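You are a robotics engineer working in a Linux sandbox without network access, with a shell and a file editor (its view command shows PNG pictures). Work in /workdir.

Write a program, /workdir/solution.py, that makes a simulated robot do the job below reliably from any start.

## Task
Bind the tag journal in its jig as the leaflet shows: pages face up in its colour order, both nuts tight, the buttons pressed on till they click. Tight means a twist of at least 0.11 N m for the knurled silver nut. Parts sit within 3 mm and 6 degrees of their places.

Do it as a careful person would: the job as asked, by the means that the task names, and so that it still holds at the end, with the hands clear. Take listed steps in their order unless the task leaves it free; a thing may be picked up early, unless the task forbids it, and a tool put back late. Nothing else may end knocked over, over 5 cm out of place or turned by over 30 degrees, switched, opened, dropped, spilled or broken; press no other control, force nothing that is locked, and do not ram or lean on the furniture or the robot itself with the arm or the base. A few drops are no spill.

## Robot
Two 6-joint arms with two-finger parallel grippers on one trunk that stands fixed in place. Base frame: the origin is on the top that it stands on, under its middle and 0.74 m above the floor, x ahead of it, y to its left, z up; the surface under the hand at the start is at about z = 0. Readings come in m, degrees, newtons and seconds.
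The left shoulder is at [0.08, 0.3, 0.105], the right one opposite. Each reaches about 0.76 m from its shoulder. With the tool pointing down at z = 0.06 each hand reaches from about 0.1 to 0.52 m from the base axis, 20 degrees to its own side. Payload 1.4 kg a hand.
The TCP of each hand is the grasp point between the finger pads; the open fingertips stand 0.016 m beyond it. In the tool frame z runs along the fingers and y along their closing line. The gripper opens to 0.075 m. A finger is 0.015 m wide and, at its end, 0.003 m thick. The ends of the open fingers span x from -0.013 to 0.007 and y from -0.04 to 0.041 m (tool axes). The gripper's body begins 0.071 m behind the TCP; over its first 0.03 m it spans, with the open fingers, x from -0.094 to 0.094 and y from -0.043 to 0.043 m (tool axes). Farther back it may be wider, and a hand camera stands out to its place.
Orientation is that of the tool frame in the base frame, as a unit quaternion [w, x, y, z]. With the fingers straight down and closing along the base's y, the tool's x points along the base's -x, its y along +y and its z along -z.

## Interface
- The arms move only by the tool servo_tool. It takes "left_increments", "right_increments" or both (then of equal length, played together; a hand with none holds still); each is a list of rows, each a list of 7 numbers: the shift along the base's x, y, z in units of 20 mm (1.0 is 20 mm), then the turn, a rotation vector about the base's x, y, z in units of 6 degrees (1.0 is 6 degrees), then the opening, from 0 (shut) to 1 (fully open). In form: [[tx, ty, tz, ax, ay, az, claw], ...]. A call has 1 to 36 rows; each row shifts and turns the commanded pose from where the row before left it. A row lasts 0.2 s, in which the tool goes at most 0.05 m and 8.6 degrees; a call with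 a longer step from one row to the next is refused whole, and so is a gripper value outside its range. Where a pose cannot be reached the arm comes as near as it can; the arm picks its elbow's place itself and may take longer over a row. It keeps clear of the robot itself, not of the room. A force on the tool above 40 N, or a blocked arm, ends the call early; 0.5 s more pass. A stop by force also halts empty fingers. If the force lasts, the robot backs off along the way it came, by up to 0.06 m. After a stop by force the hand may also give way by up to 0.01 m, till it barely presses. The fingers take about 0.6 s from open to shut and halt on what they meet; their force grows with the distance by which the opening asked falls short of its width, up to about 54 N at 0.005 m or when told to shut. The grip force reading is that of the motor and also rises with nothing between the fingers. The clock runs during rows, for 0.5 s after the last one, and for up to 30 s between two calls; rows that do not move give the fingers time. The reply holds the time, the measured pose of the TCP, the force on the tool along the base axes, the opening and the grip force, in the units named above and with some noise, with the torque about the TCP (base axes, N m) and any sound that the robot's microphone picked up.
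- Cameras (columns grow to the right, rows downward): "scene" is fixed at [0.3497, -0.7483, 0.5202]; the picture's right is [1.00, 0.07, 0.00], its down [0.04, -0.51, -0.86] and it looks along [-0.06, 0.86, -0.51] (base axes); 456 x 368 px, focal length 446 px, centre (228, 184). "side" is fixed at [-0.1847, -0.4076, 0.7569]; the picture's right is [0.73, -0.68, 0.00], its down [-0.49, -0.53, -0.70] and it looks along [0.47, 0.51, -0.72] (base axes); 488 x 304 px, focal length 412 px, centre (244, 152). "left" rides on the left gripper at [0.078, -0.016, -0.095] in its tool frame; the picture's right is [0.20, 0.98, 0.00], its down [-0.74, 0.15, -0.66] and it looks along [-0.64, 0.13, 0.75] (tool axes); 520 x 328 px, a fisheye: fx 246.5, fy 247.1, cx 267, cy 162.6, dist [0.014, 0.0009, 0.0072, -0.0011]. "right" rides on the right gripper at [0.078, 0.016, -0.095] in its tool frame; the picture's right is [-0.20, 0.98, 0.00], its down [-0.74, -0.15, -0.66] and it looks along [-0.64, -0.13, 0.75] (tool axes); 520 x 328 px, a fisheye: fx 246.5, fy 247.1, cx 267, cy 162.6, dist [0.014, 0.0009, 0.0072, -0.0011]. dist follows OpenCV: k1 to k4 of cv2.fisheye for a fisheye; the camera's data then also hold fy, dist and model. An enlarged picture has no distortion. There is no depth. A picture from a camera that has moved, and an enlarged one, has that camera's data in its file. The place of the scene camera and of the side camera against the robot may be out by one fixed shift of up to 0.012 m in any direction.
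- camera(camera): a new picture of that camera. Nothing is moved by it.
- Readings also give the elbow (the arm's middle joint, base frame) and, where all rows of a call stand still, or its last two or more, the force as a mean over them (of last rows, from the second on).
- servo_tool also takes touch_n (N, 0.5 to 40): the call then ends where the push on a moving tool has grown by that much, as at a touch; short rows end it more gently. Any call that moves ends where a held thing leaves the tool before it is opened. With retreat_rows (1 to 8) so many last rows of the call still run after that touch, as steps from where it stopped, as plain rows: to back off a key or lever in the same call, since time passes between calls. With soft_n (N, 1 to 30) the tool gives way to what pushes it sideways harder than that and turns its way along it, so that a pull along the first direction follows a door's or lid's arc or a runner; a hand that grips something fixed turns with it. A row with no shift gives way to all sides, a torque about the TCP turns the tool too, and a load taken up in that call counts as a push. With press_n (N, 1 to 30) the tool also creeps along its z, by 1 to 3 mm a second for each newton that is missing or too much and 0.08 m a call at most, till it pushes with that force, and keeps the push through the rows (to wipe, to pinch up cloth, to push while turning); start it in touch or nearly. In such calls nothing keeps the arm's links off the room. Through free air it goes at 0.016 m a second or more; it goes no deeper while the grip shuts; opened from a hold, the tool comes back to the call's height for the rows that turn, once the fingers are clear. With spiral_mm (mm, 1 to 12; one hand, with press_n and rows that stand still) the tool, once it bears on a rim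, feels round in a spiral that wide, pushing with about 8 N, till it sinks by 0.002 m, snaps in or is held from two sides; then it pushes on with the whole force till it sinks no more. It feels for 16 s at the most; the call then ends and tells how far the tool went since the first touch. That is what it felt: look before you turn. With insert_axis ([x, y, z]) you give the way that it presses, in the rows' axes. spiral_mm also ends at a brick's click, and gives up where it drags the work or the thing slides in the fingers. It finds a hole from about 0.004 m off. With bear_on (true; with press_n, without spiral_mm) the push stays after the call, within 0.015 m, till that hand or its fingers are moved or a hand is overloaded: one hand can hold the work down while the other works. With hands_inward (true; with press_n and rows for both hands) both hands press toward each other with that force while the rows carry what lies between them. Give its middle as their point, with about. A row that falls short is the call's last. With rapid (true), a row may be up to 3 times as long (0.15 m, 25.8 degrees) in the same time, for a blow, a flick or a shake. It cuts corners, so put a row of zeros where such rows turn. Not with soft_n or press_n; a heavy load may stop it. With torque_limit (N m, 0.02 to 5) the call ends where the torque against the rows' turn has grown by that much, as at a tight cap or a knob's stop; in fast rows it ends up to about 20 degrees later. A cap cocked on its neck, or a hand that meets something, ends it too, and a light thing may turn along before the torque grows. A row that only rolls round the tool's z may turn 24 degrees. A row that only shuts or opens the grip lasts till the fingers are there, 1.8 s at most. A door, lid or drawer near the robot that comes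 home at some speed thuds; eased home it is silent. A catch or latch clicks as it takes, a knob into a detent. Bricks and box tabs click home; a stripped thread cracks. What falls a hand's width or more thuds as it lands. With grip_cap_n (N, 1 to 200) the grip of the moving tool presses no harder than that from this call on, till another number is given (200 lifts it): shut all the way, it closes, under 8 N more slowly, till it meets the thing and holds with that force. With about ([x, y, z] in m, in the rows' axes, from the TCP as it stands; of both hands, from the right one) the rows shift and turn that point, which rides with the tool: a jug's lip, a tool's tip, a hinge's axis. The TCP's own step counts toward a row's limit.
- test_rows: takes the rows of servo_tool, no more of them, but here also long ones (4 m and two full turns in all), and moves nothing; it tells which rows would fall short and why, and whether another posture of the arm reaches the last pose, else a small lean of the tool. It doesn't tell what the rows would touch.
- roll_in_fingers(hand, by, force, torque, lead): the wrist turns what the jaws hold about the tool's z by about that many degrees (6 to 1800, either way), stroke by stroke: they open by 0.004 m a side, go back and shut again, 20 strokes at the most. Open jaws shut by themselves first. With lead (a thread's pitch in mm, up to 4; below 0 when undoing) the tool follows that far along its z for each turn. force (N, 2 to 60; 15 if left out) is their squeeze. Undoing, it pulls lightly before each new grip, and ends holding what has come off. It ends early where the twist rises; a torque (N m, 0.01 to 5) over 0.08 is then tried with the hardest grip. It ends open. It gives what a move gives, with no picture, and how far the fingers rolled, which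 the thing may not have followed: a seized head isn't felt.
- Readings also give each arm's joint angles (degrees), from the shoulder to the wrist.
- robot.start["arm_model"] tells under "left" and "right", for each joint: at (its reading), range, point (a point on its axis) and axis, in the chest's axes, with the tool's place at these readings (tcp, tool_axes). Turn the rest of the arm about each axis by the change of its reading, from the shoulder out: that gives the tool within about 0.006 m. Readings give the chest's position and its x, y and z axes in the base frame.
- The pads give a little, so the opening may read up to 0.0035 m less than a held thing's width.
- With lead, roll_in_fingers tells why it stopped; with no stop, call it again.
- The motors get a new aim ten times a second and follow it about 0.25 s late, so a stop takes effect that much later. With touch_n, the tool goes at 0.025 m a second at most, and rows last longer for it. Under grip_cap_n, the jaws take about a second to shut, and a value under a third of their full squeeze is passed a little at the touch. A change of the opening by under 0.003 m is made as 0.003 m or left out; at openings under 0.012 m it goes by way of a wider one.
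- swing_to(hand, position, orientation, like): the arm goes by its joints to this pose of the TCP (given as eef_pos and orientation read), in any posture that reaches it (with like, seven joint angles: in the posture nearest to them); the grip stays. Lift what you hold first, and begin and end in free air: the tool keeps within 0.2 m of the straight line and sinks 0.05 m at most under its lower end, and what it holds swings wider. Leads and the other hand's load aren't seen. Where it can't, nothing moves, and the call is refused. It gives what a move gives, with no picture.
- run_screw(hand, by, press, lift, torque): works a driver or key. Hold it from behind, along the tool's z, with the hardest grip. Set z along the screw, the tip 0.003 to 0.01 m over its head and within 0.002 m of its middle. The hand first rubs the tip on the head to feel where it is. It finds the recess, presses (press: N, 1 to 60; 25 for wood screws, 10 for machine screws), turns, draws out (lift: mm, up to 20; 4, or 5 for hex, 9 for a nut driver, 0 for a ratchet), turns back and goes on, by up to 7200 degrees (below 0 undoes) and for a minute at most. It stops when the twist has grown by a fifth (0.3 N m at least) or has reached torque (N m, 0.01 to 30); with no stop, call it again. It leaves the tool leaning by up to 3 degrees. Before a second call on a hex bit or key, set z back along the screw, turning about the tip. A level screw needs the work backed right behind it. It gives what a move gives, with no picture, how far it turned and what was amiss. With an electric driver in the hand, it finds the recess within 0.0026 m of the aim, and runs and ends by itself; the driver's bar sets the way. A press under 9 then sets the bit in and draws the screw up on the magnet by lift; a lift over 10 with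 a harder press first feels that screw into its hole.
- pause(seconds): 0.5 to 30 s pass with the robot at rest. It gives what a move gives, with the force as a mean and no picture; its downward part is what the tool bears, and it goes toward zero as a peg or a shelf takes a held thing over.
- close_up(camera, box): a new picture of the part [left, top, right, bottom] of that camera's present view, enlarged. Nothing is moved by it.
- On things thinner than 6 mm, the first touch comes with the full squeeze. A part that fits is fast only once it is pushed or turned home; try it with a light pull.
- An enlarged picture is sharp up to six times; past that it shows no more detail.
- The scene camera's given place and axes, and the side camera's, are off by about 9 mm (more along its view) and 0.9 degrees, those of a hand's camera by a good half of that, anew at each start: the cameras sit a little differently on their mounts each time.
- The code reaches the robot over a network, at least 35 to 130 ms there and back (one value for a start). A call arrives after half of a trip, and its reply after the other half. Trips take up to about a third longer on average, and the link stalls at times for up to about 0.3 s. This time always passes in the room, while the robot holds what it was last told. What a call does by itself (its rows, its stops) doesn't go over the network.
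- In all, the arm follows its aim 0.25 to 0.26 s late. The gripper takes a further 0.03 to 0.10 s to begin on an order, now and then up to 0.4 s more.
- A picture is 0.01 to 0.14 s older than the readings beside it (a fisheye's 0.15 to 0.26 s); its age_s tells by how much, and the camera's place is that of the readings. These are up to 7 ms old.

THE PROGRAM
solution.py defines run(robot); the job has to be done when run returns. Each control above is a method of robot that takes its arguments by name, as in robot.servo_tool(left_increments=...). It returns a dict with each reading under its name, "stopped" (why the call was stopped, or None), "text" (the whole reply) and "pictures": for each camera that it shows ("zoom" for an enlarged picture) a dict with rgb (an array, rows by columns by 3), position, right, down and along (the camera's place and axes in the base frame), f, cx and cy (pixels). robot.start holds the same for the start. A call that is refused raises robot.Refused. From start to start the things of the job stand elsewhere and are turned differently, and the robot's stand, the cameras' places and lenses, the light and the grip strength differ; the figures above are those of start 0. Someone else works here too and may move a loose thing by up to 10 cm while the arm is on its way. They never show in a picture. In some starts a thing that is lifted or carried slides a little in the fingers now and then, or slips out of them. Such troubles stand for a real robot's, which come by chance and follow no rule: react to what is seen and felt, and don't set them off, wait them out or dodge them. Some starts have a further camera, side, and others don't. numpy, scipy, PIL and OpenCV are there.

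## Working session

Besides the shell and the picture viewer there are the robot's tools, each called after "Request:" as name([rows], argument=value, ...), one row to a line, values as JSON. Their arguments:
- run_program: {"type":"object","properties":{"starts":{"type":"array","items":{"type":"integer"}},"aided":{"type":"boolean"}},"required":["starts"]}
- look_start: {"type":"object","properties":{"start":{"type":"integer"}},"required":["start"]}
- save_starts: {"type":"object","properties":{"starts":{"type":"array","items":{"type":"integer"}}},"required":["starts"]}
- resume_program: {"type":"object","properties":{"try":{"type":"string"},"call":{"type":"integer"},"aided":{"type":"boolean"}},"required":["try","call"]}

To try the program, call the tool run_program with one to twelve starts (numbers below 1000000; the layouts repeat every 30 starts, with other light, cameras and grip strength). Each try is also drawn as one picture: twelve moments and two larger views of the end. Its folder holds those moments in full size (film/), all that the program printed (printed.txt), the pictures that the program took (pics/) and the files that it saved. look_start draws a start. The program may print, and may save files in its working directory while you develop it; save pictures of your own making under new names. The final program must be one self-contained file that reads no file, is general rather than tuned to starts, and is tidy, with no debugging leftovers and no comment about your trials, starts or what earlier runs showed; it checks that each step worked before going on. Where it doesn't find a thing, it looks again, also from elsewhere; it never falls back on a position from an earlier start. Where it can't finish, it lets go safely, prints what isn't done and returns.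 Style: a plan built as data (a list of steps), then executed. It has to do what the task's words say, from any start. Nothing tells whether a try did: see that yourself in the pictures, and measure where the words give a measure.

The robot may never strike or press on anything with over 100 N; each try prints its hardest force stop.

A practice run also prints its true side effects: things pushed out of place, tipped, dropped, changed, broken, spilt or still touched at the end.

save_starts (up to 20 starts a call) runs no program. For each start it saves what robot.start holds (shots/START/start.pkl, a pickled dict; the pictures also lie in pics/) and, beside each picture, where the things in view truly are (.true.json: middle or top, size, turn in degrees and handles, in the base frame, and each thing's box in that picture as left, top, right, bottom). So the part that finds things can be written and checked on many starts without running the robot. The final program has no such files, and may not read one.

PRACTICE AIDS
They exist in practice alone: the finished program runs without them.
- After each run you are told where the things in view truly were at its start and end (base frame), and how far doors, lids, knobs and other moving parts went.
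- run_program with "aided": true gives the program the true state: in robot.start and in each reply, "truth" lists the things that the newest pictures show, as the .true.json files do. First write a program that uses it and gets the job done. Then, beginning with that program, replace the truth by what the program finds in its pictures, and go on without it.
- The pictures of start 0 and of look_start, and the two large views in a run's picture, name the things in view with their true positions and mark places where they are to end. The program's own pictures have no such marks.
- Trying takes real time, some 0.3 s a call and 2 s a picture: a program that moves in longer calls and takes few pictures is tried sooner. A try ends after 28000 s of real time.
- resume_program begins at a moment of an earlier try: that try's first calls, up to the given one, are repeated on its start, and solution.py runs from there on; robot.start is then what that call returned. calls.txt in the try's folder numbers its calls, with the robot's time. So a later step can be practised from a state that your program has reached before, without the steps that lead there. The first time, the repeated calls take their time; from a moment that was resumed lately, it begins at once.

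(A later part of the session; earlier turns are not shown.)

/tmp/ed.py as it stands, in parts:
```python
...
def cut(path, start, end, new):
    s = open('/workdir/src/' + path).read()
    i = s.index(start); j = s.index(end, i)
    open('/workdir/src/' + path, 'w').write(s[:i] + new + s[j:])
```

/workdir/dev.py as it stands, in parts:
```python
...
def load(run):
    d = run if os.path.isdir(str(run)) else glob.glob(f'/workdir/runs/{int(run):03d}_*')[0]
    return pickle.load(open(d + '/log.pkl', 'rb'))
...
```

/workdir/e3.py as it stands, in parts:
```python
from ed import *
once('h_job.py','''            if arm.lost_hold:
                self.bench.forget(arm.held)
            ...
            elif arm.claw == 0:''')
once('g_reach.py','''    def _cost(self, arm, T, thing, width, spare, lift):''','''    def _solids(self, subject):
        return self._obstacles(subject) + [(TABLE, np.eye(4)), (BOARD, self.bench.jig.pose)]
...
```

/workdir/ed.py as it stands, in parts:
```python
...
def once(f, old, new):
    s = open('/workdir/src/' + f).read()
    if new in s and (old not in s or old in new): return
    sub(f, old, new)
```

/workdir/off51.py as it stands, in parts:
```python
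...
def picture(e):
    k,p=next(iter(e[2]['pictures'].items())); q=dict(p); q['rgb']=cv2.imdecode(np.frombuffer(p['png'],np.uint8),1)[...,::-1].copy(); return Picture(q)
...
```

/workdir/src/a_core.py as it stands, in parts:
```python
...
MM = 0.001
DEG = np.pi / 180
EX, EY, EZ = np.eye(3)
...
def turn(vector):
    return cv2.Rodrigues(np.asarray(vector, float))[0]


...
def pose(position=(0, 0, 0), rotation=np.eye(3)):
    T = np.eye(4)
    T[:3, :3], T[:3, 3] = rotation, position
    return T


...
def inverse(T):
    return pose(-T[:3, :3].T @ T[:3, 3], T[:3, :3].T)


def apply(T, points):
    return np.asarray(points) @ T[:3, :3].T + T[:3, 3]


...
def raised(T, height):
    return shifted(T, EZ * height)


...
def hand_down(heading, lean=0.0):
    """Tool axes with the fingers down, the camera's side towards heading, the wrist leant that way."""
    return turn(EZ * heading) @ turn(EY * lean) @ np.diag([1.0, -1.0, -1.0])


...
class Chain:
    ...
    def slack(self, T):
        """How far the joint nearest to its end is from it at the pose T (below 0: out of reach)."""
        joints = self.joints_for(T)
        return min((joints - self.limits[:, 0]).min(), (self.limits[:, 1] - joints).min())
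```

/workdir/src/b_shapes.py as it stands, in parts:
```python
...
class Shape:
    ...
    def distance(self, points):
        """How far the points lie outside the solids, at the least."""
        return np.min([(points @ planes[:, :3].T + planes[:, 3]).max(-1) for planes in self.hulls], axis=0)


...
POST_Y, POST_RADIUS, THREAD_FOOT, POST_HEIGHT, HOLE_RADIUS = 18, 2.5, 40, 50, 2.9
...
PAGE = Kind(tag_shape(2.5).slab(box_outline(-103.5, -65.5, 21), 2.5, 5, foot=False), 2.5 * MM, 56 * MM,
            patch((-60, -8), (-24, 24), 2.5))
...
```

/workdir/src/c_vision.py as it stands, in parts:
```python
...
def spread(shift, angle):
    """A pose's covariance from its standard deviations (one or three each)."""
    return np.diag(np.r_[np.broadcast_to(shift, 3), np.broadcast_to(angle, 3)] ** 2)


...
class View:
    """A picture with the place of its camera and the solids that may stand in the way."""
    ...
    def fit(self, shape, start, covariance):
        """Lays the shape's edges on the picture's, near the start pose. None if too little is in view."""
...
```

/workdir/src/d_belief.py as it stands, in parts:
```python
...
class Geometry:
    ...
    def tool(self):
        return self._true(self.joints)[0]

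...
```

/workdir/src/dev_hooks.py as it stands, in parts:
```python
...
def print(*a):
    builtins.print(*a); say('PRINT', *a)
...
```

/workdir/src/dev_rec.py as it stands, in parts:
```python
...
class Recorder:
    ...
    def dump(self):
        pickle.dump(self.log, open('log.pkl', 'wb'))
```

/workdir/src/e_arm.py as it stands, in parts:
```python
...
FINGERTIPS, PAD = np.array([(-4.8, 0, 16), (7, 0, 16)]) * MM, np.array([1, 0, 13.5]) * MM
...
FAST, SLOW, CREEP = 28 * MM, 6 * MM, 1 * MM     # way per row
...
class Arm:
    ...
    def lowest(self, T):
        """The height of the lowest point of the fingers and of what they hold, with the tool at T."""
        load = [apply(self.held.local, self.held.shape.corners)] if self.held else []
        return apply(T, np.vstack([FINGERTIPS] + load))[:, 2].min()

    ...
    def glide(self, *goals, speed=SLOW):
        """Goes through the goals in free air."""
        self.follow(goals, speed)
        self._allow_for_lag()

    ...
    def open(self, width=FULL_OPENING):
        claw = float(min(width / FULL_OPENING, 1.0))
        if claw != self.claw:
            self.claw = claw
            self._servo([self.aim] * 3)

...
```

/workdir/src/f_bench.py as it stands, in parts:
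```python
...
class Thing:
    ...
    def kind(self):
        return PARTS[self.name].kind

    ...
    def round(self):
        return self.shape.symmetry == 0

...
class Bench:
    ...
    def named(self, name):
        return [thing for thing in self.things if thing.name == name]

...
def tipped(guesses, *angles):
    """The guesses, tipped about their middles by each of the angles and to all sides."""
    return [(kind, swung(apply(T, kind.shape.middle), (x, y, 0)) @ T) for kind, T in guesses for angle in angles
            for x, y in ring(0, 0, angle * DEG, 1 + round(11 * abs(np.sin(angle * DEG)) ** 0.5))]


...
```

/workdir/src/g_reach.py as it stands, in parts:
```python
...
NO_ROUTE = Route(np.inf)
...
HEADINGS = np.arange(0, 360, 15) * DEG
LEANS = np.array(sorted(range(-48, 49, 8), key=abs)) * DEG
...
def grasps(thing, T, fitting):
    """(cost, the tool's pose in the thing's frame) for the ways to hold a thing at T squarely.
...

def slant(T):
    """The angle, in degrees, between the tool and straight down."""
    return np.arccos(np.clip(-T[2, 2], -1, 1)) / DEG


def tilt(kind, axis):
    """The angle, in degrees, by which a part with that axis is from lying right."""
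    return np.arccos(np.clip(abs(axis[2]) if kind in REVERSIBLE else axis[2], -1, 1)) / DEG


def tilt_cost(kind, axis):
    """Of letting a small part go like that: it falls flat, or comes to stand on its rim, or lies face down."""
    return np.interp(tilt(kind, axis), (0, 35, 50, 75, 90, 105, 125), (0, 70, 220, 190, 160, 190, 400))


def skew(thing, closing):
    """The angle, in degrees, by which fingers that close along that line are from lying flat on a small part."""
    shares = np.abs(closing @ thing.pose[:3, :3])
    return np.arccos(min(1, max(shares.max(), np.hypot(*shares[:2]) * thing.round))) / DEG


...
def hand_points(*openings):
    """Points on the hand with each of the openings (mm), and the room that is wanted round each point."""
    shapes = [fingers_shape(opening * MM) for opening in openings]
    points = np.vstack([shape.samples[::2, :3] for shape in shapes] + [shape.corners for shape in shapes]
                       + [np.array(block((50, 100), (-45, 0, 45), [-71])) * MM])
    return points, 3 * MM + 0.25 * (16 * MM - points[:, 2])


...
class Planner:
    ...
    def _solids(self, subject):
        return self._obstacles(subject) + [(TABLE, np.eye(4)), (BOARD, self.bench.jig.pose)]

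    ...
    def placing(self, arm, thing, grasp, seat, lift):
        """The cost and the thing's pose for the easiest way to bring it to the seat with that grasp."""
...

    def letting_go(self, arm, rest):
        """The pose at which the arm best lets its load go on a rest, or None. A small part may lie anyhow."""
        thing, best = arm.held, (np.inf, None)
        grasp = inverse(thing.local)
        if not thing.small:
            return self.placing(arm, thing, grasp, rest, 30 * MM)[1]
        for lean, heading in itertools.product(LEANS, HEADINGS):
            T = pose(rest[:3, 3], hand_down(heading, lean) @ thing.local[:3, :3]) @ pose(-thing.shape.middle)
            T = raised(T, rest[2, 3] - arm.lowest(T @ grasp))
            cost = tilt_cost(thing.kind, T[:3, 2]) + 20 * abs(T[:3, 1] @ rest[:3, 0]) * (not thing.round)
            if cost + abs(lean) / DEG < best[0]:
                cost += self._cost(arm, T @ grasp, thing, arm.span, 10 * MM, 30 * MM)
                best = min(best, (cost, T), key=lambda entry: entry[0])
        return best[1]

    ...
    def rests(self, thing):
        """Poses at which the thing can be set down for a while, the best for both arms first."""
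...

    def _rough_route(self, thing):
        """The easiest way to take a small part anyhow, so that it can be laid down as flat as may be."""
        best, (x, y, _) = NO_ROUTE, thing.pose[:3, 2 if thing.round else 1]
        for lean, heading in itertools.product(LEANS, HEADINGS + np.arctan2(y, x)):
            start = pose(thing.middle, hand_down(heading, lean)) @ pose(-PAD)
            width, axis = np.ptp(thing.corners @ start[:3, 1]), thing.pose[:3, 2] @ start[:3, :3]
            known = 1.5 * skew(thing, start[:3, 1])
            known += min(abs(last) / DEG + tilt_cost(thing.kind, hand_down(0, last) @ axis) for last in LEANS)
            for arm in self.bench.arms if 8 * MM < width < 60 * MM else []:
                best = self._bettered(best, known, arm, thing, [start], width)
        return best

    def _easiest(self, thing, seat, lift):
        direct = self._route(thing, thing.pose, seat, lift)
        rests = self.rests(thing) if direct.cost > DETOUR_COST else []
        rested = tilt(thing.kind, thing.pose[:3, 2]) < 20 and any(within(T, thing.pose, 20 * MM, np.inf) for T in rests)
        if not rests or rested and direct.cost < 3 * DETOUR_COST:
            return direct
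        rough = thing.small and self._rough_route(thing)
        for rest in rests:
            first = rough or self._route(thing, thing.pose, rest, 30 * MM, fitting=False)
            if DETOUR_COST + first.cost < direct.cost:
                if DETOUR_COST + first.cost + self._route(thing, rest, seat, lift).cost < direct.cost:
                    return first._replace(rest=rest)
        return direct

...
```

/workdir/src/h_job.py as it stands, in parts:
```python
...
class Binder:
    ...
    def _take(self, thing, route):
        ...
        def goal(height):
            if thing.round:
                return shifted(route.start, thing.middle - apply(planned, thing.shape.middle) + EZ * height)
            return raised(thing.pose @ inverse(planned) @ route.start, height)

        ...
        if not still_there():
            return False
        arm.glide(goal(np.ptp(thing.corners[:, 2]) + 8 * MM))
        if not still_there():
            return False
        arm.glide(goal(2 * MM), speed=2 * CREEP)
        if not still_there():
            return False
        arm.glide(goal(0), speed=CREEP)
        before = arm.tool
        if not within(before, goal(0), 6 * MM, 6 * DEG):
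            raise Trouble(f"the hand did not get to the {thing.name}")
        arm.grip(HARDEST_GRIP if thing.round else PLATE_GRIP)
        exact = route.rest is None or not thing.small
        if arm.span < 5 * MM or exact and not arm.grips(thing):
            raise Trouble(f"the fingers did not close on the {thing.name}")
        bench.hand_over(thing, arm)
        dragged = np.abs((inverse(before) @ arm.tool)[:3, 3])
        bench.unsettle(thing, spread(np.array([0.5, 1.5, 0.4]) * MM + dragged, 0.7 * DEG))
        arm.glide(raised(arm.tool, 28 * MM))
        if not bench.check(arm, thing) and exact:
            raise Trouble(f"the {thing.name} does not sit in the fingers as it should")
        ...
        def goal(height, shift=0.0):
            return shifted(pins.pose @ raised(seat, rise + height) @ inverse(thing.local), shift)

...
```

```bash
cd /workdir && cat rs.py state.py build.sh src/dev_hooks.py src/dev_rec.py ed.py; ./tr.py 035:207 195..260 -w 220 | head -120
```

```text
# dev: from rs import *; b=load('runs/031_start171',52)
import sys,pickle,zlib,base64,re,glob,os,numpy as np
exec(''.join(open(f).read() for f in sorted(glob.glob('/workdir/src/[a-h]_*.py'))))
import io
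class _Un(pickle.Unpickler):
    def persistent_load(self, p): return None
    def find_class(self, m, n): return globals()[n] if isinstance(globals().get(n), type) and globals()[n].__module__ == __name__ else super().find_class(m, n)
def load(d, call):
    S=pickle.load(open(d+'/states.pkl','rb'))
    b=_Un(io.BytesIO(zlib.decompress(S[call][1]))).load()
    for t in b.bench.things:
        t.shape = FRAME if t.name == 'jig' else t.kind.shape; t.__dict__.setdefault('votes', Counter({t.name: 1.5}))
    b.posts.shape, b.stud.shape = POSTS, STUD
    for a in b.bench.arms: a.body, a.balls = body_shape(a.sense), hand_balls(a.sense)
    return b
def states(d):
    return {c:t for c,(t,_) in pickle.load(open(d+'/states.pkl','rb')).items()}
np.set_printoptions(suppress=True, linewidth=200, precision=1, floatmode='fixed')
#!/usr/bin/env python
# state.py RUNDIR [call [steps]]: lists the snapshots, or writes src/state.py
import sys,pickle,base64
S=pickle.load(open(sys.argv[1]+'/states.pkl','rb'))
if len(sys.argv)<3: print({k:v[0][1].replace('thread the ','').replace(' on the posts','') for k,v in S.items()})
else:
    tag,data=S[int(sys.argv[2])]
    open('src/state.py','w').write(f"\nSTATE_CALL = {sys.argv[2]}\nSTATE_STEP = {tag[0]}\nSTATE_END = {tag[0]+int(sys.argv[3]) if len(sys.argv)>3 else 99}\nSTATE = {base64.b64encode(data)!r}\n")
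#!/bin/bash
# usage: build.sh tail.py
cat src/[a-h]_*.py src/dev_rec.py src/dev_hooks.py "$@" > solution.py
python -c "import ast;ast.parse(open('solution.py').read())"

# dev only: tracing by wrapping
import traceback, builtins
np.set_printoptions(suppress=True, linewidth=200, precision=1, floatmode='fixed')
DEV = dict(rec=None, fits=[], lines=[], last=None, sur=[])
def say(*a):
    DEV['lines'].append(f"[{len(DEV['rec'].log)-1}] " + ' '.join(map(str, a)))
def print(*a):
    builtins.print(*a); say('PRINT', *a)
def mmdeg(s): return np.asarray(s) / np.repeat([MM, DEG], 3)
def wrap(cls, name, after=None, before=None):
    if not hasattr(cls, name): return
    f = getattr(cls, name)
    def g(self, *a, **k):
        pre = before(self, *a, **k) if before else None
        try: r = f(self, *a, **k)
        except Trouble as e:
            say('TROUBLE in', name, e); raise
        if after: after(self, r, pre, *a, **k)
        return r
    setattr(cls, name, g)
def _fit(v, s, pre, shape, start, cov):
    DEV['fits'].append(s)
    if s is not None and (v.picture.dist is None or s.quality > .7):
        sm, _ = v._visible(shape, s.pose)
        DEV['rec'].note(px=v.project(apply(s.pose, sm[:, :3])).astype(np.float16), sure=sm[:, 7] > 0, q=s.quality)
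wrap(View, 'fit', _fit)
def _sur(b, r, pre, slopes, res, noise):
    if len(res) == 6: DEV['sur'].append(round(r))
wrap(Belief, 'surprise', _sur)
TRUE = {'spacer': 'spacer', 'nut': 'nut', 'red cover': 'red front', 'brass bar': 'brass'}
def true_of(thing, reply=None):
    r = reply or DEV['rec'].log[-1][2]; key = TRUE.get(thing.name, thing.name.replace(' page', ' tag'))
    c = [t for t in r.get('truth', []) if key in t['name']]
    if not c: return ''
    t = min(c, key=lambda t: np.linalg.norm(t['centre'] - thing.middle))
    return f"T{np.round((t['centre'] - thing.middle) / MM).astype(int).tolist()} y{t['yaw']:.0f} t{t['tilt']:.0f}".replace(', ', ',')
def _pre(b, arm, picture, thing, *a, **k):
    DEV['fits'], DEV['sur'] = [], []; return thing.pose
def _obs(b, r, pre, arm, picture, thing, *a, **k):
    F = [s for s in DEV['fits'] if s]
    if r is not None or picture.dist is None:
        s = max(F, key=lambda s: s.quality) if F else None
        say('   obs' if picture.dist is None else '     wide', arm.side[0], thing.name, r, *(('q' + '/'.join(f'{s.quality*100:.0f}' for s in F), f'sh{s.share:.2f} chi' + '/'.join(map(str, DEV['sur'])), mmdeg(between(pre, s.pose)), 'at', thing.local[:3, 3] / MM, 'L' * int(thing.levelled), true_of(thing)) if s else ()))
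wrap(Bench, 'observe', _obs, _pre)
def _id(b, r, pre, arm, attempts):
    DEV['rec'].log[-1][2]['camera'] = arm.geometry.camera; DEV['rec'].log[-1][2]['guess'] = attempts[0][0][0][1]
    say('  identify', b.bench.things[-1].name if r else None, attempts[0][0][0][1][:3, 3] / MM, sorted([round(float(n['q']), 2) for n in DEV['rec'].log[-1][2].get('notes', [])])[::-1][:3], true_of(b.bench.things[-1]) if r else '')
wrap(Scout, '_identify', _id)
def _servo(a, r, pre, path, **k):
    extra = [l[:90] for l in a.reply['text'].split('\n') if not l.startswith(('left_', 'right_', 'chest', 'time_s', 'left joints allow', 'right joints allow', 'truth'))]
    say('   servo', a.side[0], len(path), *k.values(), 'tool', a.tool[:3, 3] / MM, 'lag', between(a.aim, a.geometry.read)[:3] / MM, 'F', np.round(a.reply.get(a.side + '_mean force', a.reading('force'))).astype(int), 'Mz', a.reading('moment')[2], 'op', round(a.reading('opening') / MM, 1), a.reading('finger_force'), *extra)
wrap(Arm, '_servo', _servo)
wrap(Planner, 'way', lambda p, r, pre, thing, *a: say(' WAY', thing.name, thing.middle / MM, thing.pose[:3, 2] * 57, r.arm.side, 'cost', round(r.cost), 'z', r.start[:3, 2] * 57, 'x', r.start[:2, 0], 'op', round(r.opening / MM), '' if r.rest is None else ('REST', r.rest[:3, 3] / MM)))
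wrap(Arm, 'clears_body', lambda a, r, pre, goal: DEV['rec'].log[-1][0] == 'test_rows' and say(' TEST', r, round(a._room(goal) / MM), DEV['rec'].log[-1][2]['text'][:130]))
wrap(Binder, '_sinks', lambda b, r, pre, arm, goal: say(' SINKS', arm.held.name, r, 'from', pre, 'to', between(goal, arm.tool)[:3] / MM), lambda b, arm, goal: between(goal, arm.tool)[:3] / MM)
wrap(Binder, '_confirm', lambda b, r, pre, arm, thing, pins, seat: say(' SEATED', thing.name, mmdeg(between(pins.pose @ seat, thing.pose))))
wrap(Binder, 'achieves', lambda b, r, pre, step: r and step in PLAN and snapshot(b, (1 + [id(s) for s in PLAN].index(id(step)), step.title)), lambda b, step: say('STEP', step.title))
_find = Scout.find
def _find2(self, name):
    try: return _find(self, name)
    except Trouble as e:
        DEV['failed'] = DEV.get('failed', 0) + 1
        if DEV['failed'] > 1: raise RuntimeError(f'DEV ABORT {e}')
        raise
Scout.find = _find2
def dev_run(robot, body):
    rec = DEV['rec'] = Recorder(robot, jpeg=True); t0 = time.process_time()
    try: body(rec)
    except Exception: print(traceback.format_exc()[-700:])
    finally:
        say('cpu', round(time.process_time() - t0)); rec.dump(); open('trace.txt', 'w').write('\n'.join(DEV['lines']) + '\n')
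import sys, types, io, base64, zlib
def _module():
    sys.modules.setdefault(__name__, types.ModuleType(__name__)).__dict__.update(globals())
class _Pk(pickle.Pickler):
    def persistent_id(self, o): return 'robot' if isinstance(o, Recorder) else None
class _Un(pickle.Unpickler):
    def persistent_load(self, p): return DEV['rec']
    def find_class(self, m, n): return globals()[n] if isinstance(globals().get(n), type) and globals()[n].__module__ == __name__ else super().find_class(m, n)
def snapshot(b, tag=''):
    _module(); f = io.BytesIO()
    for arm in b.bench.arms: arm.reply = {k: v for k, v in arm.reply.items() if k != 'pictures'}; arm.lens.rgb = None
    _Pk(f).dump(b); n = len(DEV['rec'].log) - 1 + DEV.get('base', 0)
    DEV.setdefault('states', {})[n] = (tag, zlib.compress(f.getvalue())); pickle.dump(DEV['states'], open('states.pkl', 'wb'))
    say('STATE', n, tag)
def restore():
    DEV['base'] = STATE_CALL
    b = _Un(io.BytesIO(zlib.decompress(base64.b64decode(STATE)))).load()
    for t in b.bench.things:
        t.shape = FRAME if t.name == 'jig' else t.kind.shape; t.__dict__.setdefault('votes', Counter({t.name: 1.5}))
    b.posts.shape, b.stud.shape = POSTS, STUD
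    return b
_run = run
def _resume(robot):
    b = restore(); undone = list(itertools.dropwhile(b.achieves, PLAN[STATE_STEP:STATE_END]))
    b.achieves(LAST_STEP); print('undone', [s.title for s in undone])
def run(robot): dev_run(robot, _resume if 'STATE' in globals() else _run)

import pickle, time
class Recorder:
    def __init__(self, robot, jpeg=False):
        self._r = robot; self.start = robot.start; self.Refused = robot.Refused
        self.jpeg = jpeg
        self.log = [('start', {}, self._pack(robot.start))]
    def _pack(self, r):
        out = {k: v for k, v in r.items() if k != 'pictures'}
        out['pictures'] = {}
        for k, p in r.get('pictures', {}).items():
            q = {a: b for a, b in p.items() if a != 'rgb'}
            im = np.ascontiguousarray(np.asarray(p['rgb'])[..., ::-1])
            q['png'] = (cv2.imencode('.jpg', im, [cv2.IMWRITE_JPEG_QUALITY, 96, cv2.IMWRITE_JPEG_SAMPLING_FACTOR, cv2.IMWRITE_JPEG_SAMPLING_FACTOR_444]) if self.jpeg else cv2.imencode('.png', im))[1].tobytes()
            out['pictures'][k] = q
        return out
    def __getattr__(self, name):
        f = getattr(self._r, name)
        def call(**kw):
            try:
                t0 = time.time(); r = f(**kw); r['wall'] = time.time() - t0
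            except self.Refused as e:
                self.log.append((name, kw, {'refused': str(e), 'pictures': {}}))
                raise
            self.log.append((name, kw, self._pack(r)))
            return r
        return call
    def note(self, **kw):
        self.log[-1][2].setdefault('notes', []).append(kw)
    def dump(self):
        pickle.dump(self.log, open('log.pkl', 'wb'))
def sub(path, old, new, count=1):
    s = open('/workdir/src/' + path).read()
    assert s.count(old) >= 1, (path, old)
    assert count != 1 or s.count(old) == 1, (path, old, s.count(old))
    open('/workdir/src/' + path, 'w').write(s.replace(old, new))
def cut(path, start, end, new):
    s = open('/workdir/src/' + path).read()
    i = s.index(start); j = s.index(end, i)
    open('/workdir/src/' + path, 'w').write(s[:i] + new + s[j:])
def once(f, old, new):
    s = open('/workdir/src/' + f).read()
    if new in s and (old not in s or old in new): return
    sub(f, old, new)
[195] servo r 8 tool [352.1 -64.3 40.4] lag [1.4 -0.2 2.8] F [-1 0 2] Mz -0.02 op 55.4 20.8
[196] servo r 3 tool [351.7 -64.4 39.4] lag [1.0 -0.3 1.9] F [1 1 1] Mz 0.0 op 66.5 0.0
[197] servo r 7 tool [352.3 -64.1 63.7] lag [0.6 0.2 -0.7] F [-1 0 -2] Mz 0.02 op 66.5 0.0
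[198] obs r spacer True q95 sh0.71 chi3 [1.6 -0.4 0.3 0.1 0.1 -0.1] at [350.9 -65.5 20.6] T[-2,0,0] y-90 t0
[198] SEATED spacer [1.1 -0.4 0.1 0.1 0.1 -0.1]
[198] STATE 198 (5, 'thread the spacer on the posts')
[198] STEP thread the cream page on the posts
[199] servo r 32 tool [269.5 -460.2 126.2] lag [-0.7 0.1 1.1] F [0 0 0] Mz -0.01 op 66.5 0.1
[199] WAY cream page [434.7 46.0 19.5] [0.0 -0.0 57.0] left cost 51 z [-0.0 -14.8 -55.1] x [-0.0 1.0] op 74 
[200] servo l 26 tool [433.5 102.4 84.0] lag [-1.1 0.4 -1.5] F [3 -2 2] Mz 0.0 op 66.5 0.0
[201] servo l 3 tool [433.0 102.6 83.7] lag [-1.1 0.4 -1.0] F [4 -2 1] Mz 0.02 op 74.4 0.0
[203] obs l cream page True q93 sh1.00 chi0 [-0.0 -0.2 -0.2 -0.0 0.1 0.1] at [434.5 99.4 17.0] L T[-2,-1,0] y-90 t0
[204] servo l 10 tool [436.6 102.7 46.0] lag [2.0 0.8 2.5] F [-1 0 2] Mz 0.05 op 74.4 0.1
[205] obs l cream page True q91 sh1.00 chi4 [0.0 0.7 -0.8 0.0 0.1 0.1] at [434.5 99.6 16.9] L T[-2,-1,1] y-90 t0
[206] servo l 9 tool [435.5 102.9 32.5] lag [0.9 0.6 0.3] F [3 -1 1] Mz -0.03 op 74.4 0.0
[207] obs l cream page True q89/89/89 sh1.00 chi5/0/0 [-0.5 -0.6 0.2 -0.1 -0.0 -0.0] at [434.5 99.3 17.0] L T[-2,-1,0] y-90 t0
[208] servo l 5 tool [434.5 102.2 30.2] lag [-0.0 0.3 -0.2] F [1 0 0] Mz 0.01 op 74.4 0.1
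[209] servo l 5 25 tool [434.7 101.4 30.3] lag [0.2 -0.7 -0.0] F [0 0 0] Mz -0.01 op 55.4 21.8
[210] servo l 7 tool [436.1 100.9 54.8] lag [1.5 -0.5 -3.4] F [0 0 -3] Mz -0.04 op 55.4 20.9
[211] obs l cream page True q81/67/31 sh0.91 chi1/1/2 [-0.8 -0.8 -0.2 0.0 -0.0 0.0] at [0.9 -1.0 13.7] T[-2,-1,0] y-90 t0
[212] TROUBLE in _servo the cream page slipped out of the fingers
[212] PRINT thread the cream page on the posts: the cream page slipped out of the fingers
[213] servo l 3 tool [354.2 -85.8 98.5] lag [0.3 -0.1 0.3] F [1 -1 1] Mz 0.03 op 37.7 0.1
[214] servo l 7 tool [355.4 -86.0 100.6] lag [1.2 -0.2 1.3] F [0 0 0] Mz 0.03 op 37.7 0.0
[215] servo r 7 tool [269.4 -461.1 127.2] lag [0.1 -0.7 0.9] F [-1 1 -1] Mz 0.01 op 66.5 0.0
[216] servo l 7 tool [356.2 -86.4 101.4] lag [0.8 -0.4 0.8] F [-4 5 -2] Mz 0.03 op 37.7 0.0
[217] servo l 3 tool [356.2 -86.9 101.1] lag [0.4 -0.7 0.1] F [-2 1 -1] Mz 0.01 op 74.6 0.1
[219] identify None [349.8 -65.4 50.6] [0.71, 0.7, 0.57] 
[220] identify None [196.5 -149.1 49.2] [0.87, 0.67, 0.6] 
[221] servo l 34 tool [269.5 459.0 123.5] lag [-0.6 -1.0 -1.5] F [3 1 2] Mz 0.03 op 74.6 0.1
[222] servo r 21 tool [315.5 -162.0 122.3] lag [-2.1 -1.1 2.3] F [-4 -2 -2] Mz -0.01 op 66.5 0.1
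[223] servo r 3 tool [315.3 -162.0 122.4] lag [-1.3 -0.6 1.3] F [0 0 0] Mz -0.01 op 74.9 0.0
[225] identify None [349.9 -65.4 50.6] [0.57, 0.52, 0.5] 
[226] identify None [437.7 -241.5 15.8] [0.8, 0.59, 0.57] 
[227] servo r 22 tool [383.6 -214.5 118.8] lag [-0.8 0.8 -1.3] F [-2 0 -1] Mz -0.04 op 74.9 0.1
[229] identify None [237.4 -278.2 21.8] [0.88, 0.44, 0.4] 
[230] obs r cream page True q88 sh0.85 chi1 [0.2 -3.4 3.2 -3.5 2.5 0.8] at [385.9 -53.5 58.6] T[-2,1,-1] y-91 t35
[230] identify cream page [384.2 -45.6 34.1] [0.88, 0.77, 0.54] T[-2,1,-1] y-91 t35
[230] TROUBLE in way no arm can bring the cream page from where it lies
[230] PRINT thread the cream page on the posts: no arm can bring the cream page from where it lies
[231] servo l 7 tool [268.9 460.3 123.6] lag [-0.6 1.2 0.1] F [0 -1 -2] Mz 0.01 op 74.6 0.0
[232] servo r 7 tool [383.6 -212.2 118.3] lag [-0.0 0.9 -0.0] F [-3 -1 -2] Mz 0.02 op 74.9 0.1
[233] servo r 22 tool [353.4 -124.8 120.4] lag [1.6 0.6 0.5] F [-5 -4 -2] Mz 0.03 op 74.9 0.0
[235] identify None [349.9 -65.3 50.6] [0.53, 0.47, 0.47] 
[236] obs r yellow page True q99 sh1.00 chi0 [-0.0 -0.0 0.0 -0.0 0.0 -0.0] at [338.7 100.1 17.0] L T[-1,-2,0] y-90 t0
[236] identify yellow page [338.7 101.1 16.0] [0.99, 0.99] T[-1,-2,0] y-90 t0
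[237] identify None [436.9 -240.9 16.0] [0.82, 0.68, 0.56] 
[238] identify None [325.4 200.9 41.8] [0.59, 0.59, 0.55] 
[239] identify None [339.3 -64.2 16.7] [0.84, 0.59, 0.51] 
[240] identify None [335.6 -71.7 35.0] [0.68, 0.52, 0.5] 
[241] servo r 22 tool [420.2 -176.7 119.0] lag [-0.8 -0.4 -0.8] F [4 3 2] Mz -0.02 op 74.9 0.0
[243] identify None [346.8 82.3 28.7] [0.73, 0.61, 0.57] 
[244] identify None [245.1 -276.4 30.7] [0.84, 0.54, 0.48] 
[245] obs r cream page True q94 sh0.82 chi1 [0.6 -1.4 3.2 1.9 0.4 -0.2] at [386.6 -52.8 58.7] T[-3,0,-1] y-91 t35
[245] identify cream page [378.8 -52.4 36.0] [0.94, 0.78, 0.57] T[-3,0,-1] y-91 t35
[245] TROUBLE in way no arm can bring the cream page from where it lies
[245] PRINT thread the cream page on the posts: no arm can bring the cream page from where it lies
[246] servo l 7 tool [269.3 460.8 124.0] lag [0.4 0.5 0.4] F [0 0 0] Mz 0.01 op 74.6 0.1
[247] servo r 7 tool [420.8 -175.2 119.0] lag [0.1 0.2 0.1] F [-1 0 0] Mz -0.01 op 74.9 0.0
[248] servo r 7 tool [420.5 -175.1 117.7] lag [-0.3 0.1 -1.3] F [3 2 2] Mz -0.01 op 74.9 0.1
[250] obs r cream page True q94 sh0.97 chi0 [-0.0 -0.0 0.0 -0.0 -0.0 -0.0] at [386.4 -52.5 58.9] T[-3,0,-1] y-91 t35
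[250] identify cream page [383.2 -49.8 47.7] [0.94, 0.93, 0.71] T[-3,0,-1] y-91 t35
[251] identify None [357.2 59.0 44.2] [0.78, 0.53, 0.46] 
[252] identify None [359.5 78.6 48.2] [0.51, 0.45, 0.41] 
[252] TROUBLE in way no arm can bring the cream page from where it lies
[252] PRINT thread the cream page on the posts: no arm can bring the cream page from where it lies
[253] servo l 7 tool [269.2 461.3 124.0] lag [-0.1 0.4 -0.0] F [0 0 0] Mz 0.03 op 74.6 0.1
[254] servo r 7 tool [420.9 -175.6 118.5] lag [0.4 -0.2 0.7] F [-3 -1 -1] Mz -0.03 op 74.9 0.0
[255] servo r 7 tool [421.9 -175.2 119.5] lag [1.0 0.4 1.0] F [0 0 1] Mz 0.01 op 74.9 0.1
[257] obs r cream page True q95 sh0.97 chi0 [-0.0 -0.0 0.0 -0.0 -0.0 0.0] at [386.3 -52.7 58.8] T[-3,0,-1] y-91 t35
[257] identify cream page [383.3 -50.4 47.6] [0.95, 0.95, 0.73] T[-3,0,-1] y-91 t35
[258] identify None [356.5 59.5 43.1] [0.65, 0.5, 0.46] 
[259] identify None [359.4 -16.1 49.7] [0.64, 0.5, 0.41] 
[259] TROUBLE in way no arm can bring the cream page from where it lies
[259] PRINT thread the cream page on the posts: no arm can bring the cream page from where it lies
[260] servo l 7 tool [269.6 460.8 123.9] lag [0.4 -0.5 -0.1] F [-1 0 -1] Mz 0.0 op 74.6 0.0
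```

```bash
cd /workdir && ./show.py 035:207 230 245 250 249 -raw; ls runs/035_start207 runs/035_start207/film | head -40
```

```text
runs/035_start207:
calls.txt
film
film.png
log.pkl
pics
printed.txt
solution.py
states.pkl
trace.txt

runs/035_start207/film:
00_0s.png
01_34s.png
02_61s.png
03_94s.png
04_136s.png
05_189s.png
06_232s.png
07_302s.png
08_376s.png
09_465s.png
10_555s.png
11_700s.png
```

View /workdir/pics/m.png

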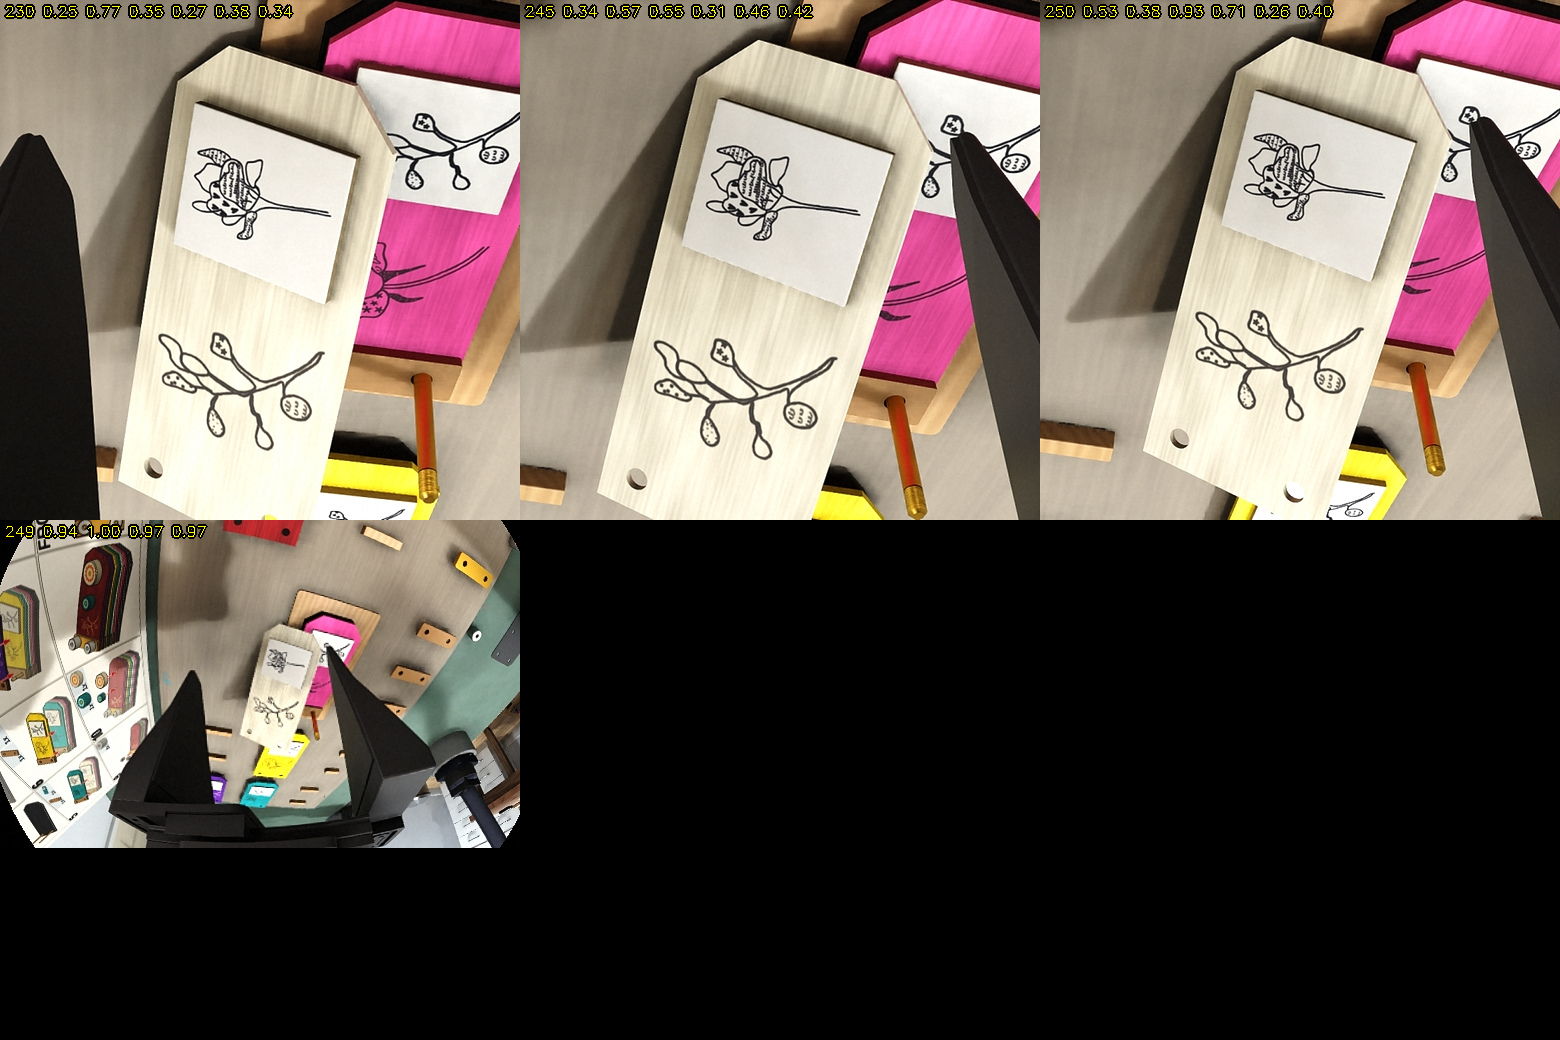

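```bash
cd /workdir && cat off51.py && cat > off64.py <<'E'
from off51 import *
log=pickle.load(open('runs/035_start207/log.pkl','rb'))
for t in log[250][2]['truth']:
    if 'cream tag' in t['name']: print(t)
print(log[250][2].keys())
E
python off64.py
```

```text
from rs import *
def picture(e):
    k,p=next(iter(e[2]['pictures'].items())); q=dict(p); q['rgb']=cv2.imdecode(np.frombuffer(p['png'],np.uint8),1)[...,::-1].copy(); return Picture(q)
if __name__=='__main__':
  L=pickle.load(open('runs/031_start151/log.pkl','rb'))
  for i in (113,1106,1109):
    e=L[i]; v=View(picture(e),e[2]['camera'],[]); spot=apply(e[2]['guess'],SMALL_BUTTON.shape.middle)
    for n,(guesses,cov) in enumerate(small_attempts([SMALL_BUTTON],spot,v.eye,.08)):
        S=sorted([s for k,T in guesses if (s:=v.fit(k.shape,T,cov))],key=lambda s:-s.quality)
        for s in S[:2]:
            d,b=np.percentile(sampled(v.picture.rgb, v.project(apply(s.pose,SMALL_BUTTON.shape.decal))), (10, 90), axis=0)
            print(i,n,'q%.2f'%s.quality,s.pose[:3,3]/MM,s.pose[:3,2]*57,'glare',v._glares(apply(s.pose,SMALL_BUTTON.shape.decal)),d,b,own_colour(v,SMALL_BUTTON,s.pose))
{'name': 'cream tag page', 'centre': [0.384, -0.104, 0.042], 'size': [0.125, 0.056, 0.006], 'yaw': -91.0, 'tilt': 35, 'foot_top_z': [0.005, 0.079]}
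dict_keys(['stopped', 'text', '3.69 times; it has an f, cx and cy of its own', 'truth', 'wall', 'pictures', 'notes', 'camera', 'guess'])
```

```bash
cd /workdir && cat > off64.py <<'E'
from off51 import *
log=pickle.load(open('runs/035_start207/log.pkl','rb'))
b=load('runs/035_start207',198)
e=log[250]; v=View(picture(e),e[2]['camera'],[]); T=e[2]['guess']
best=max((s for k,G in tipped([(PAGE,T)],0.1,22,45) if (s:=v.fit(PAGE.shape,G,spread(4*MM,10*DEG)))),key=lambda s:s.quality)
print(best.quality); print(best.pose[:3,3]/MM); print(best.pose[:3,:3]*100)
pickle.dump(best.pose,open('pose207.pkl','wb'))
th=b.bench.named('cream page')[0]; th.local=best.pose
P=b.planner
for extra,g in grasps(th,th.pose,False):
    S=th.pose@g
    pts,room=hand_points(56,64)
    sol=P._solids(th)
    cl=np.array([s.distance(apply(inverse(T),apply(raised(S,4*MM),pts))) for s,T in sol])
    crowd=(1-cl/room).clip(0).max(1)
    print(extra,'slant %.0f'%slant(S),'slack',[round(min(a.slack(S),a.slack(raised(S,30*MM)))/DEG) for a in b.bench.arms],'crowd %.2f'%crowd.max(),crowd.argmax(),'/',len(sol))
E
python off64.py
```

```text
0.951003883509909
[386.5 -52.4  58.9]
[[  1.9 -87.7  47.9]
 [ 94.0 -14.8 -30.8]
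 [ 34.1  45.6  82.2]]
5.0 slant 49 slack [-48, -1] crowd 0.00 0 / 36
11.0 slant 49 slack [-47, -1] crowd 0.04 35 / 36
17.5 slant 49 slack [-47, -2] crowd 0.22 35 / 36
30.0 slant 49 slack [-46, -2] crowd 0.57 35 / 36
0.0 slant 27 slack [-32, -35] crowd 0.00 0 / 36
6.0 slant 27 slack [-32, -35] crowd 0.00 0 / 36
12.5 slant 27 slack [-31, -35] crowd 0.00 0 / 36
25.0 slant 27 slack [-29, -35] crowd 0.00 0 / 36
5.0 slant 45 slack [-45, -4] crowd 0.00 0 / 36
11.0 slant 45 slack [-45, -4] crowd 0.00 0 / 36
17.5 slant 45 slack [-44, -4] crowd 0.00 0 / 36
30.0 slant 45 slack [-43, -4] crowd 0.38 26 / 36
0.0 slant 28 slack [-35, -34] crowd 0.00 0 / 36
6.0 slant 28 slack [-34, -34] crowd 0.00 0 / 36
12.5 slant 28 slack [-33, -34] crowd 0.00 0 / 36
25.0 slant 28 slack [-32, -34] crowd 0.00 0 / 36
5.0 slant 41 slack [-43, -8] crowd 0.00 0 / 36
11.0 slant 41 slack [-42, -7] crowd 0.00 0 / 36
17.5 slant 41 slack [-42, -7] crowd 0.00 0 / 36
30.0 slant 41 slack [-41, -6] crowd 0.30 26 / 36
0.0 slant 30 slack [-38, -33] crowd 0.00 0 / 36
6.0 slant 30 slack [-37, -33] crowd 0.00 0 / 36
12.5 slant 30 slack [-36, -33] crowd 0.00 0 / 36
25.0 slant 30 slack [-34, -27] crowd 0.00 0 / 36
5.0 slant 38 slack [-40, -11] crowd 0.00 0 / 36
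11.0 slant 38 slack [-40, -10] crowd 0.00 0 / 36
17.5 slant 38 slack [-39, -10] crowd 0.00 0 / 36
30.0 slant 38 slack [-38, -8] crowd 0.00 0 / 36
0.0 slant 32 slack [-40, -32] crowd 0.00 0 / 36
6.0 slant 32 slack [-39, -32] crowd 0.00 0 / 36
12.5 slant 32 slack [-39, -32] crowd 0.00 0 / 36
25.0 slant 32 slack [-37, -22] crowd 0.00 0 / 36
5.0 slant 35 slack [-38, -13] crowd 0.00 0 / 36
11.0 slant 35 slack [-37, -12] crowd 0.00 0 / 36
17.5 slant 35 slack [-37, -11] crowd 0.00 0 / 36
30.0 slant 35 slack [-35, -11] crowd 0.00 0 / 36
0.0 slant 35 slack [-43, -31] crowd 0.00 0 / 36
6.0 slant 35 slack [-42, -31] crowd 0.00 0 / 36
12.5 slant 35 slack [-41, -25] crowd 0.00 0 / 36
25.0 slant 35 slack [-40, -18] crowd 0.00 0 / 36
5.0 slant 32 slack [-35, -17] crowd 0.00 0 / 36
11.0 slant 32 slack [-35, -16] crowd 0.00 0 / 36
17.5 slant 32 slack [-34, -14] crowd 0.00 0 / 36
30.0 slant 32 slack [-33, -12] crowd 0.00 0 / 36
0.0 slant 38 slack [-45, -30] crowd 0.00 0 / 36
6.0 slant 38 slack [-45, -23] crowd 0.00 0 / 36
12.5 slant 38 slack [-44, -20] crowd 0.00 0 / 36
25.0 slant 38 slack [-43, -15] crowd 0.00 0 / 36
5.0 slant 30 slack [-33, -23] crowd 0.00 0 / 36
11.0 slant 30 slack [-32, -20] crowd 0.00 0 / 36
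17.5 slant 30 slack [-31, -18] crowd 0.00 0 / 36
30.0 slant 30 slack [-30, -15] crowd 0.00 0 / 36
0.0 slant 41 slack [-48, -20] crowd 0.00 0 / 36
6.0 slant 41 slack [-47, -18] crowd 0.00 0 / 36
12.5 slant 41 slack [-47, -16] crowd 0.00 0 / 36
25.0 slant 41 slack [-45, -13] crowd 0.10 26 / 36
5.0 slant 28 slack [-30, -30] crowd 0.00 0 / 36
11.0 slant 28 slack [-30, -26] crowd 0.00 0 / 36
17.5 slant 28 slack [-29, -22] crowd 0.00 0 / 36
30.0 slant 28 slack [-27, -18] crowd 0.00 0 / 36
0.0 slant 45 slack [-50, -14] crowd 0.00 0 / 36
6.0 slant 45 slack [-50, -13] crowd 0.00 0 / 36
12.5 slant 45 slack [-49, -12] crowd 0.00 0 / 36
25.0 slant 45 slack [-48, -11] crowd 0.49 26 / 36
5.0 slant 27 slack [-28, -38] crowd 0.00 0 / 36
11.0 slant 27 slack [-27, -35] crowd 0.00 0 / 36
17.5 slant 27 slack [-26, -28] crowd 0.00 0 / 36
30.0 slant 27 slack [-24, -22] crowd 0.00 0 / 36
0.0 slant 49 slack [-53, -12] crowd 0.00 0 / 36
6.0 slant 49 slack [-52, -12] crowd 0.00 0 / 36
12.5 slant 49 slack [-52, -11] crowd 0.04 35 / 36
25.0 slant 49 slack [-51, -11] crowd 0.65 26 / 36
5.0 slant 27 slack [-25, -39] crowd 0.00 0 / 36
11.0 slant 27 slack [-24, -39] crowd 0.00 0 / 36
17.5 slant 27 slack [-23, -39] crowd 0.00 0 / 36
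30.0 slant 27 slack [-21, -26] crowd 0.00 0 / 36
0.0 slant 53 slack [-56, -8] crowd 0.09 35 / 36
6.0 slant 53 slack [-55, -8] crowd 0.26 35 / 36
12.5 slant 53 slack [-55, -8] crowd 0.44 35 / 36
25.0 slant 53 slack [-54, -9] crowd 0.78 35 / 36
5.0 slant 28 slack [-22, -40] crowd 0.00 0 / 36
11.0 slant 28 slack [-21, -40] crowd 0.00 0 / 36
17.5 slant 28 slack [-20, -40] crowd 0.00 0 / 36
30.0 slant 28 slack [-18, -31] crowd 0.00 0 / 36
0.0 slant 57 slack [-58, -4] crowd 0.49 35 / 36
6.0 slant 57 slack [-58, -5] crowd 0.65 35 / 36
12.5 slant 57 slack [-57, -6] crowd 0.83 35 / 36
25.0 slant 57 slack [-56, -7] crowd 1.17 35 / 36
5.0 slant 30 slack [-20, -41] crowd 0.00 0 / 36
11.0 slant 30 slack [-18, -41] crowd 0.00 0 / 36
17.5 slant 30 slack [-17, -41] crowd 0.00 0 / 36
30.0 slant 30 slack [-15, -40] crowd 0.00 0 / 36
0.0 slant 61 slack [-61, -1] crowd 0.87 35 / 36
6.0 slant 61 slack [-61, -2] crowd 1.04 35 / 36
12.5 slant 61 slack [-60, -3] crowd 1.22 35 / 36
25.0 slant 61 slack [-59, -6] crowd 1.56 35 / 36
```

```bash
cd /workdir && cat > e7.py <<'E'
from ed import *
once('g_reach.py', '''def slant(T):
    """The angle, in degrees, between''', '''def rough_grasps(thing):
    """The tool's poses for the ways to take a thing anyhow; a tag is taken by its long edges, if askew."""
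    if thing.small:
        x, y, _ = thing.pose[:3, 2 if thing.round else 1]
        return [pose(thing.middle, hand_down(heading, lean)) @ pose(-PAD)
                for lean, heading in itertools.product(LEANS, HEADINGS + np.arctan2(y, x))]
    return [thing.pose @ pose(rotation=turn(EX * roll))
            @ pose((-offset * MM, 0, -abs(np.sin(roll)) * thing.kind.width / 2), hand_down(heading, lean)) @ pose(-PAD)
            for roll, lean, heading, offset in itertools.product(LEANS[:9], LEANS, (0, np.pi), (25, 50, 0))]


def slant(T):
    """The angle, in degrees, between''')
cut('g_reach.py', '    def _rough_route(self, thing):', '            width, axis = np.ptp', '''    def _rough_route(self, thing):
        """The easiest way to take a thing anyhow, so that it can be laid down as flat as may be."""
        best = NO_ROUTE
        for start in rough_grasps(thing):
''')
once('g_reach.py', '''        rough = thing.small and self._rough_route(thing)
''', '''        rough = (thing.small or tilt(thing.kind, thing.pose[:3, 2]) > 10) and self._rough_route(thing)
''')
cut('g_reach.py', '    def letting_go(self, arm, rest):', '            if cost + abs(lean) / DEG < best[0]:', '''    def letting_go(self, arm, rest):
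        """The pose at which the arm best lets its load go on a rest, or None. Held roughly, it drops flat."""
        thing, best = arm.held, (np.inf, None)
        grasp, middle = inverse(thing.local), thing.shape.middle
        if not roughly(thing, arm.tool):
            return self.placing(arm, thing, grasp, rest, 30 * MM)[1]
        for lean, heading in itertools.product(LEANS, HEADINGS):
            T = pose(apply(rest, middle), hand_down(heading, lean) @ thing.local[:3, :3]) @ pose(-middle)
            T = raised(T, rest[2, 3] - arm.lowest(T @ grasp))
            turned = abs(T[:3, 1] @ rest[:3, 0]) if thing.small else 10 * np.linalg.norm(T[:3, 0] - rest[:3, 0])
            cost = tilt_cost(thing.kind, T[:3, 2]) + 20 * turned * (not thing.round)
''')
once('g_reach.py', '''by which fingers that close along that line are from lying flat on a small part."""
    shares = np.abs(closing @ thing.pose[:3, :3])
    return np.arccos(min(1, max(shares.max(), np.hypot(*shares[:2]) * thing.round))) / DEG
''', '''by which fingers that close along that line are from lying flat on a part."""
    shares = np.abs(closing @ thing.pose[:3, :3])
    return np.arccos(min(1, max(shares.max(), np.hypot(*shares[:2]) * thing.round))) / DEG


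def roughly(thing, tool):
    """Whether a thing that is taken with the tool at that pose, to be put down again, may sit anyhow."""
    return thing.small or skew(thing, tool[:3, 1]) > 5
''')
once('h_job.py', "exact = route.rest is None or not thing.small", "exact = route.rest is None or not roughly(thing, goal(0))")
once('h_job.py', '''        arm.glide(goal(0), speed=CREEP)
        before = arm.tool
''', '''        arm.glide(goal(0), speed=CREEP)
        if arm.tool[2, 3] > goal(MM)[2, 3]:
            arm.glide(goal(0), speed=CREEP)
        before = arm.tool
''')
E
python e7.py && cat > off65.py <<'E'
from off51 import *
import time
b=load('runs/035_start207',198)
th=b.bench.named('cream page')[0]; th.local=pickle.load(open('pose207.pkl','rb'))
P=b.planner
seat=raised(b.posts.pose@pose(EZ*b.pile),3*MM)
t=time.time(); r=P._easiest(th,seat,(POST_HEIGHT+10)*MM-b.pile); print(time.time()-t)
print(r.cost,r.arm.side,r.start[:3,3]/MM,'slant',slant(r.start),'skew',skew(th,r.start[:3,1]),r.opening/MM,r.rest[:3,3]/MM, 'local',(inverse(th.pose)@r.start)[:3,3]/MM)
arm=r.arm; arm.span=.052; th.holder=arm; th.local=inverse(r.start)@th.local; arm.held=th
t=time.time()
for rest in [r.rest]+P.rests(th)[:4]:
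    T=P.letting_go(arm,rest)
    print(rest[:3,3]/MM, None if T is None else (T[:3,3]/MM, tilt(PAGE,T[:3,2]), T[:3,0]*57, slant(T@inverse(th.local))))
print(time.time()-t)
E
python off65.py
```

```text
1.575533390045166
81.91965357980462 right [ 388.8 -105.2   49.1] slant 34.765845482974306 skew 7.999999999998427 73.80294460192836 [245.7 249.2  17.0] local [-52.9   1.3   9.2]
[245.7 249.2  17.0] (array([207.7, 233.1,  35.3]), np.float64(11.295265140641556), array([-39.9,  39.9,   7.9]), np.float64(16.000000000000433))
[245.7 249.2  17.0] (array([207.7, 233.1,  35.3]), np.float64(11.295265140641556), array([-39.9,  39.9,   7.9]), np.float64(16.000000000000433))
[ 340.3 -240.4   17.0] (array([ 340.0, -240.4,   24.2]), np.float64(8.00000000000039), array([-0.0, 57.0, -0.0]), np.float64(8.000000000000712))
[435.5  99.0  17.0] (array([421.3,  97.1,  24.2]), np.float64(8.000000000000437), array([-14.8,  55.1,  -0.0]), np.float64(8.000000000000757))
[150.0   0.0   0.0] (array([183.4, -36.1,   7.2]), np.float64(8.00000000000039), array([55.1, 14.8, -0.0]), np.float64(8.000000000000712))
1.001476526260376
```

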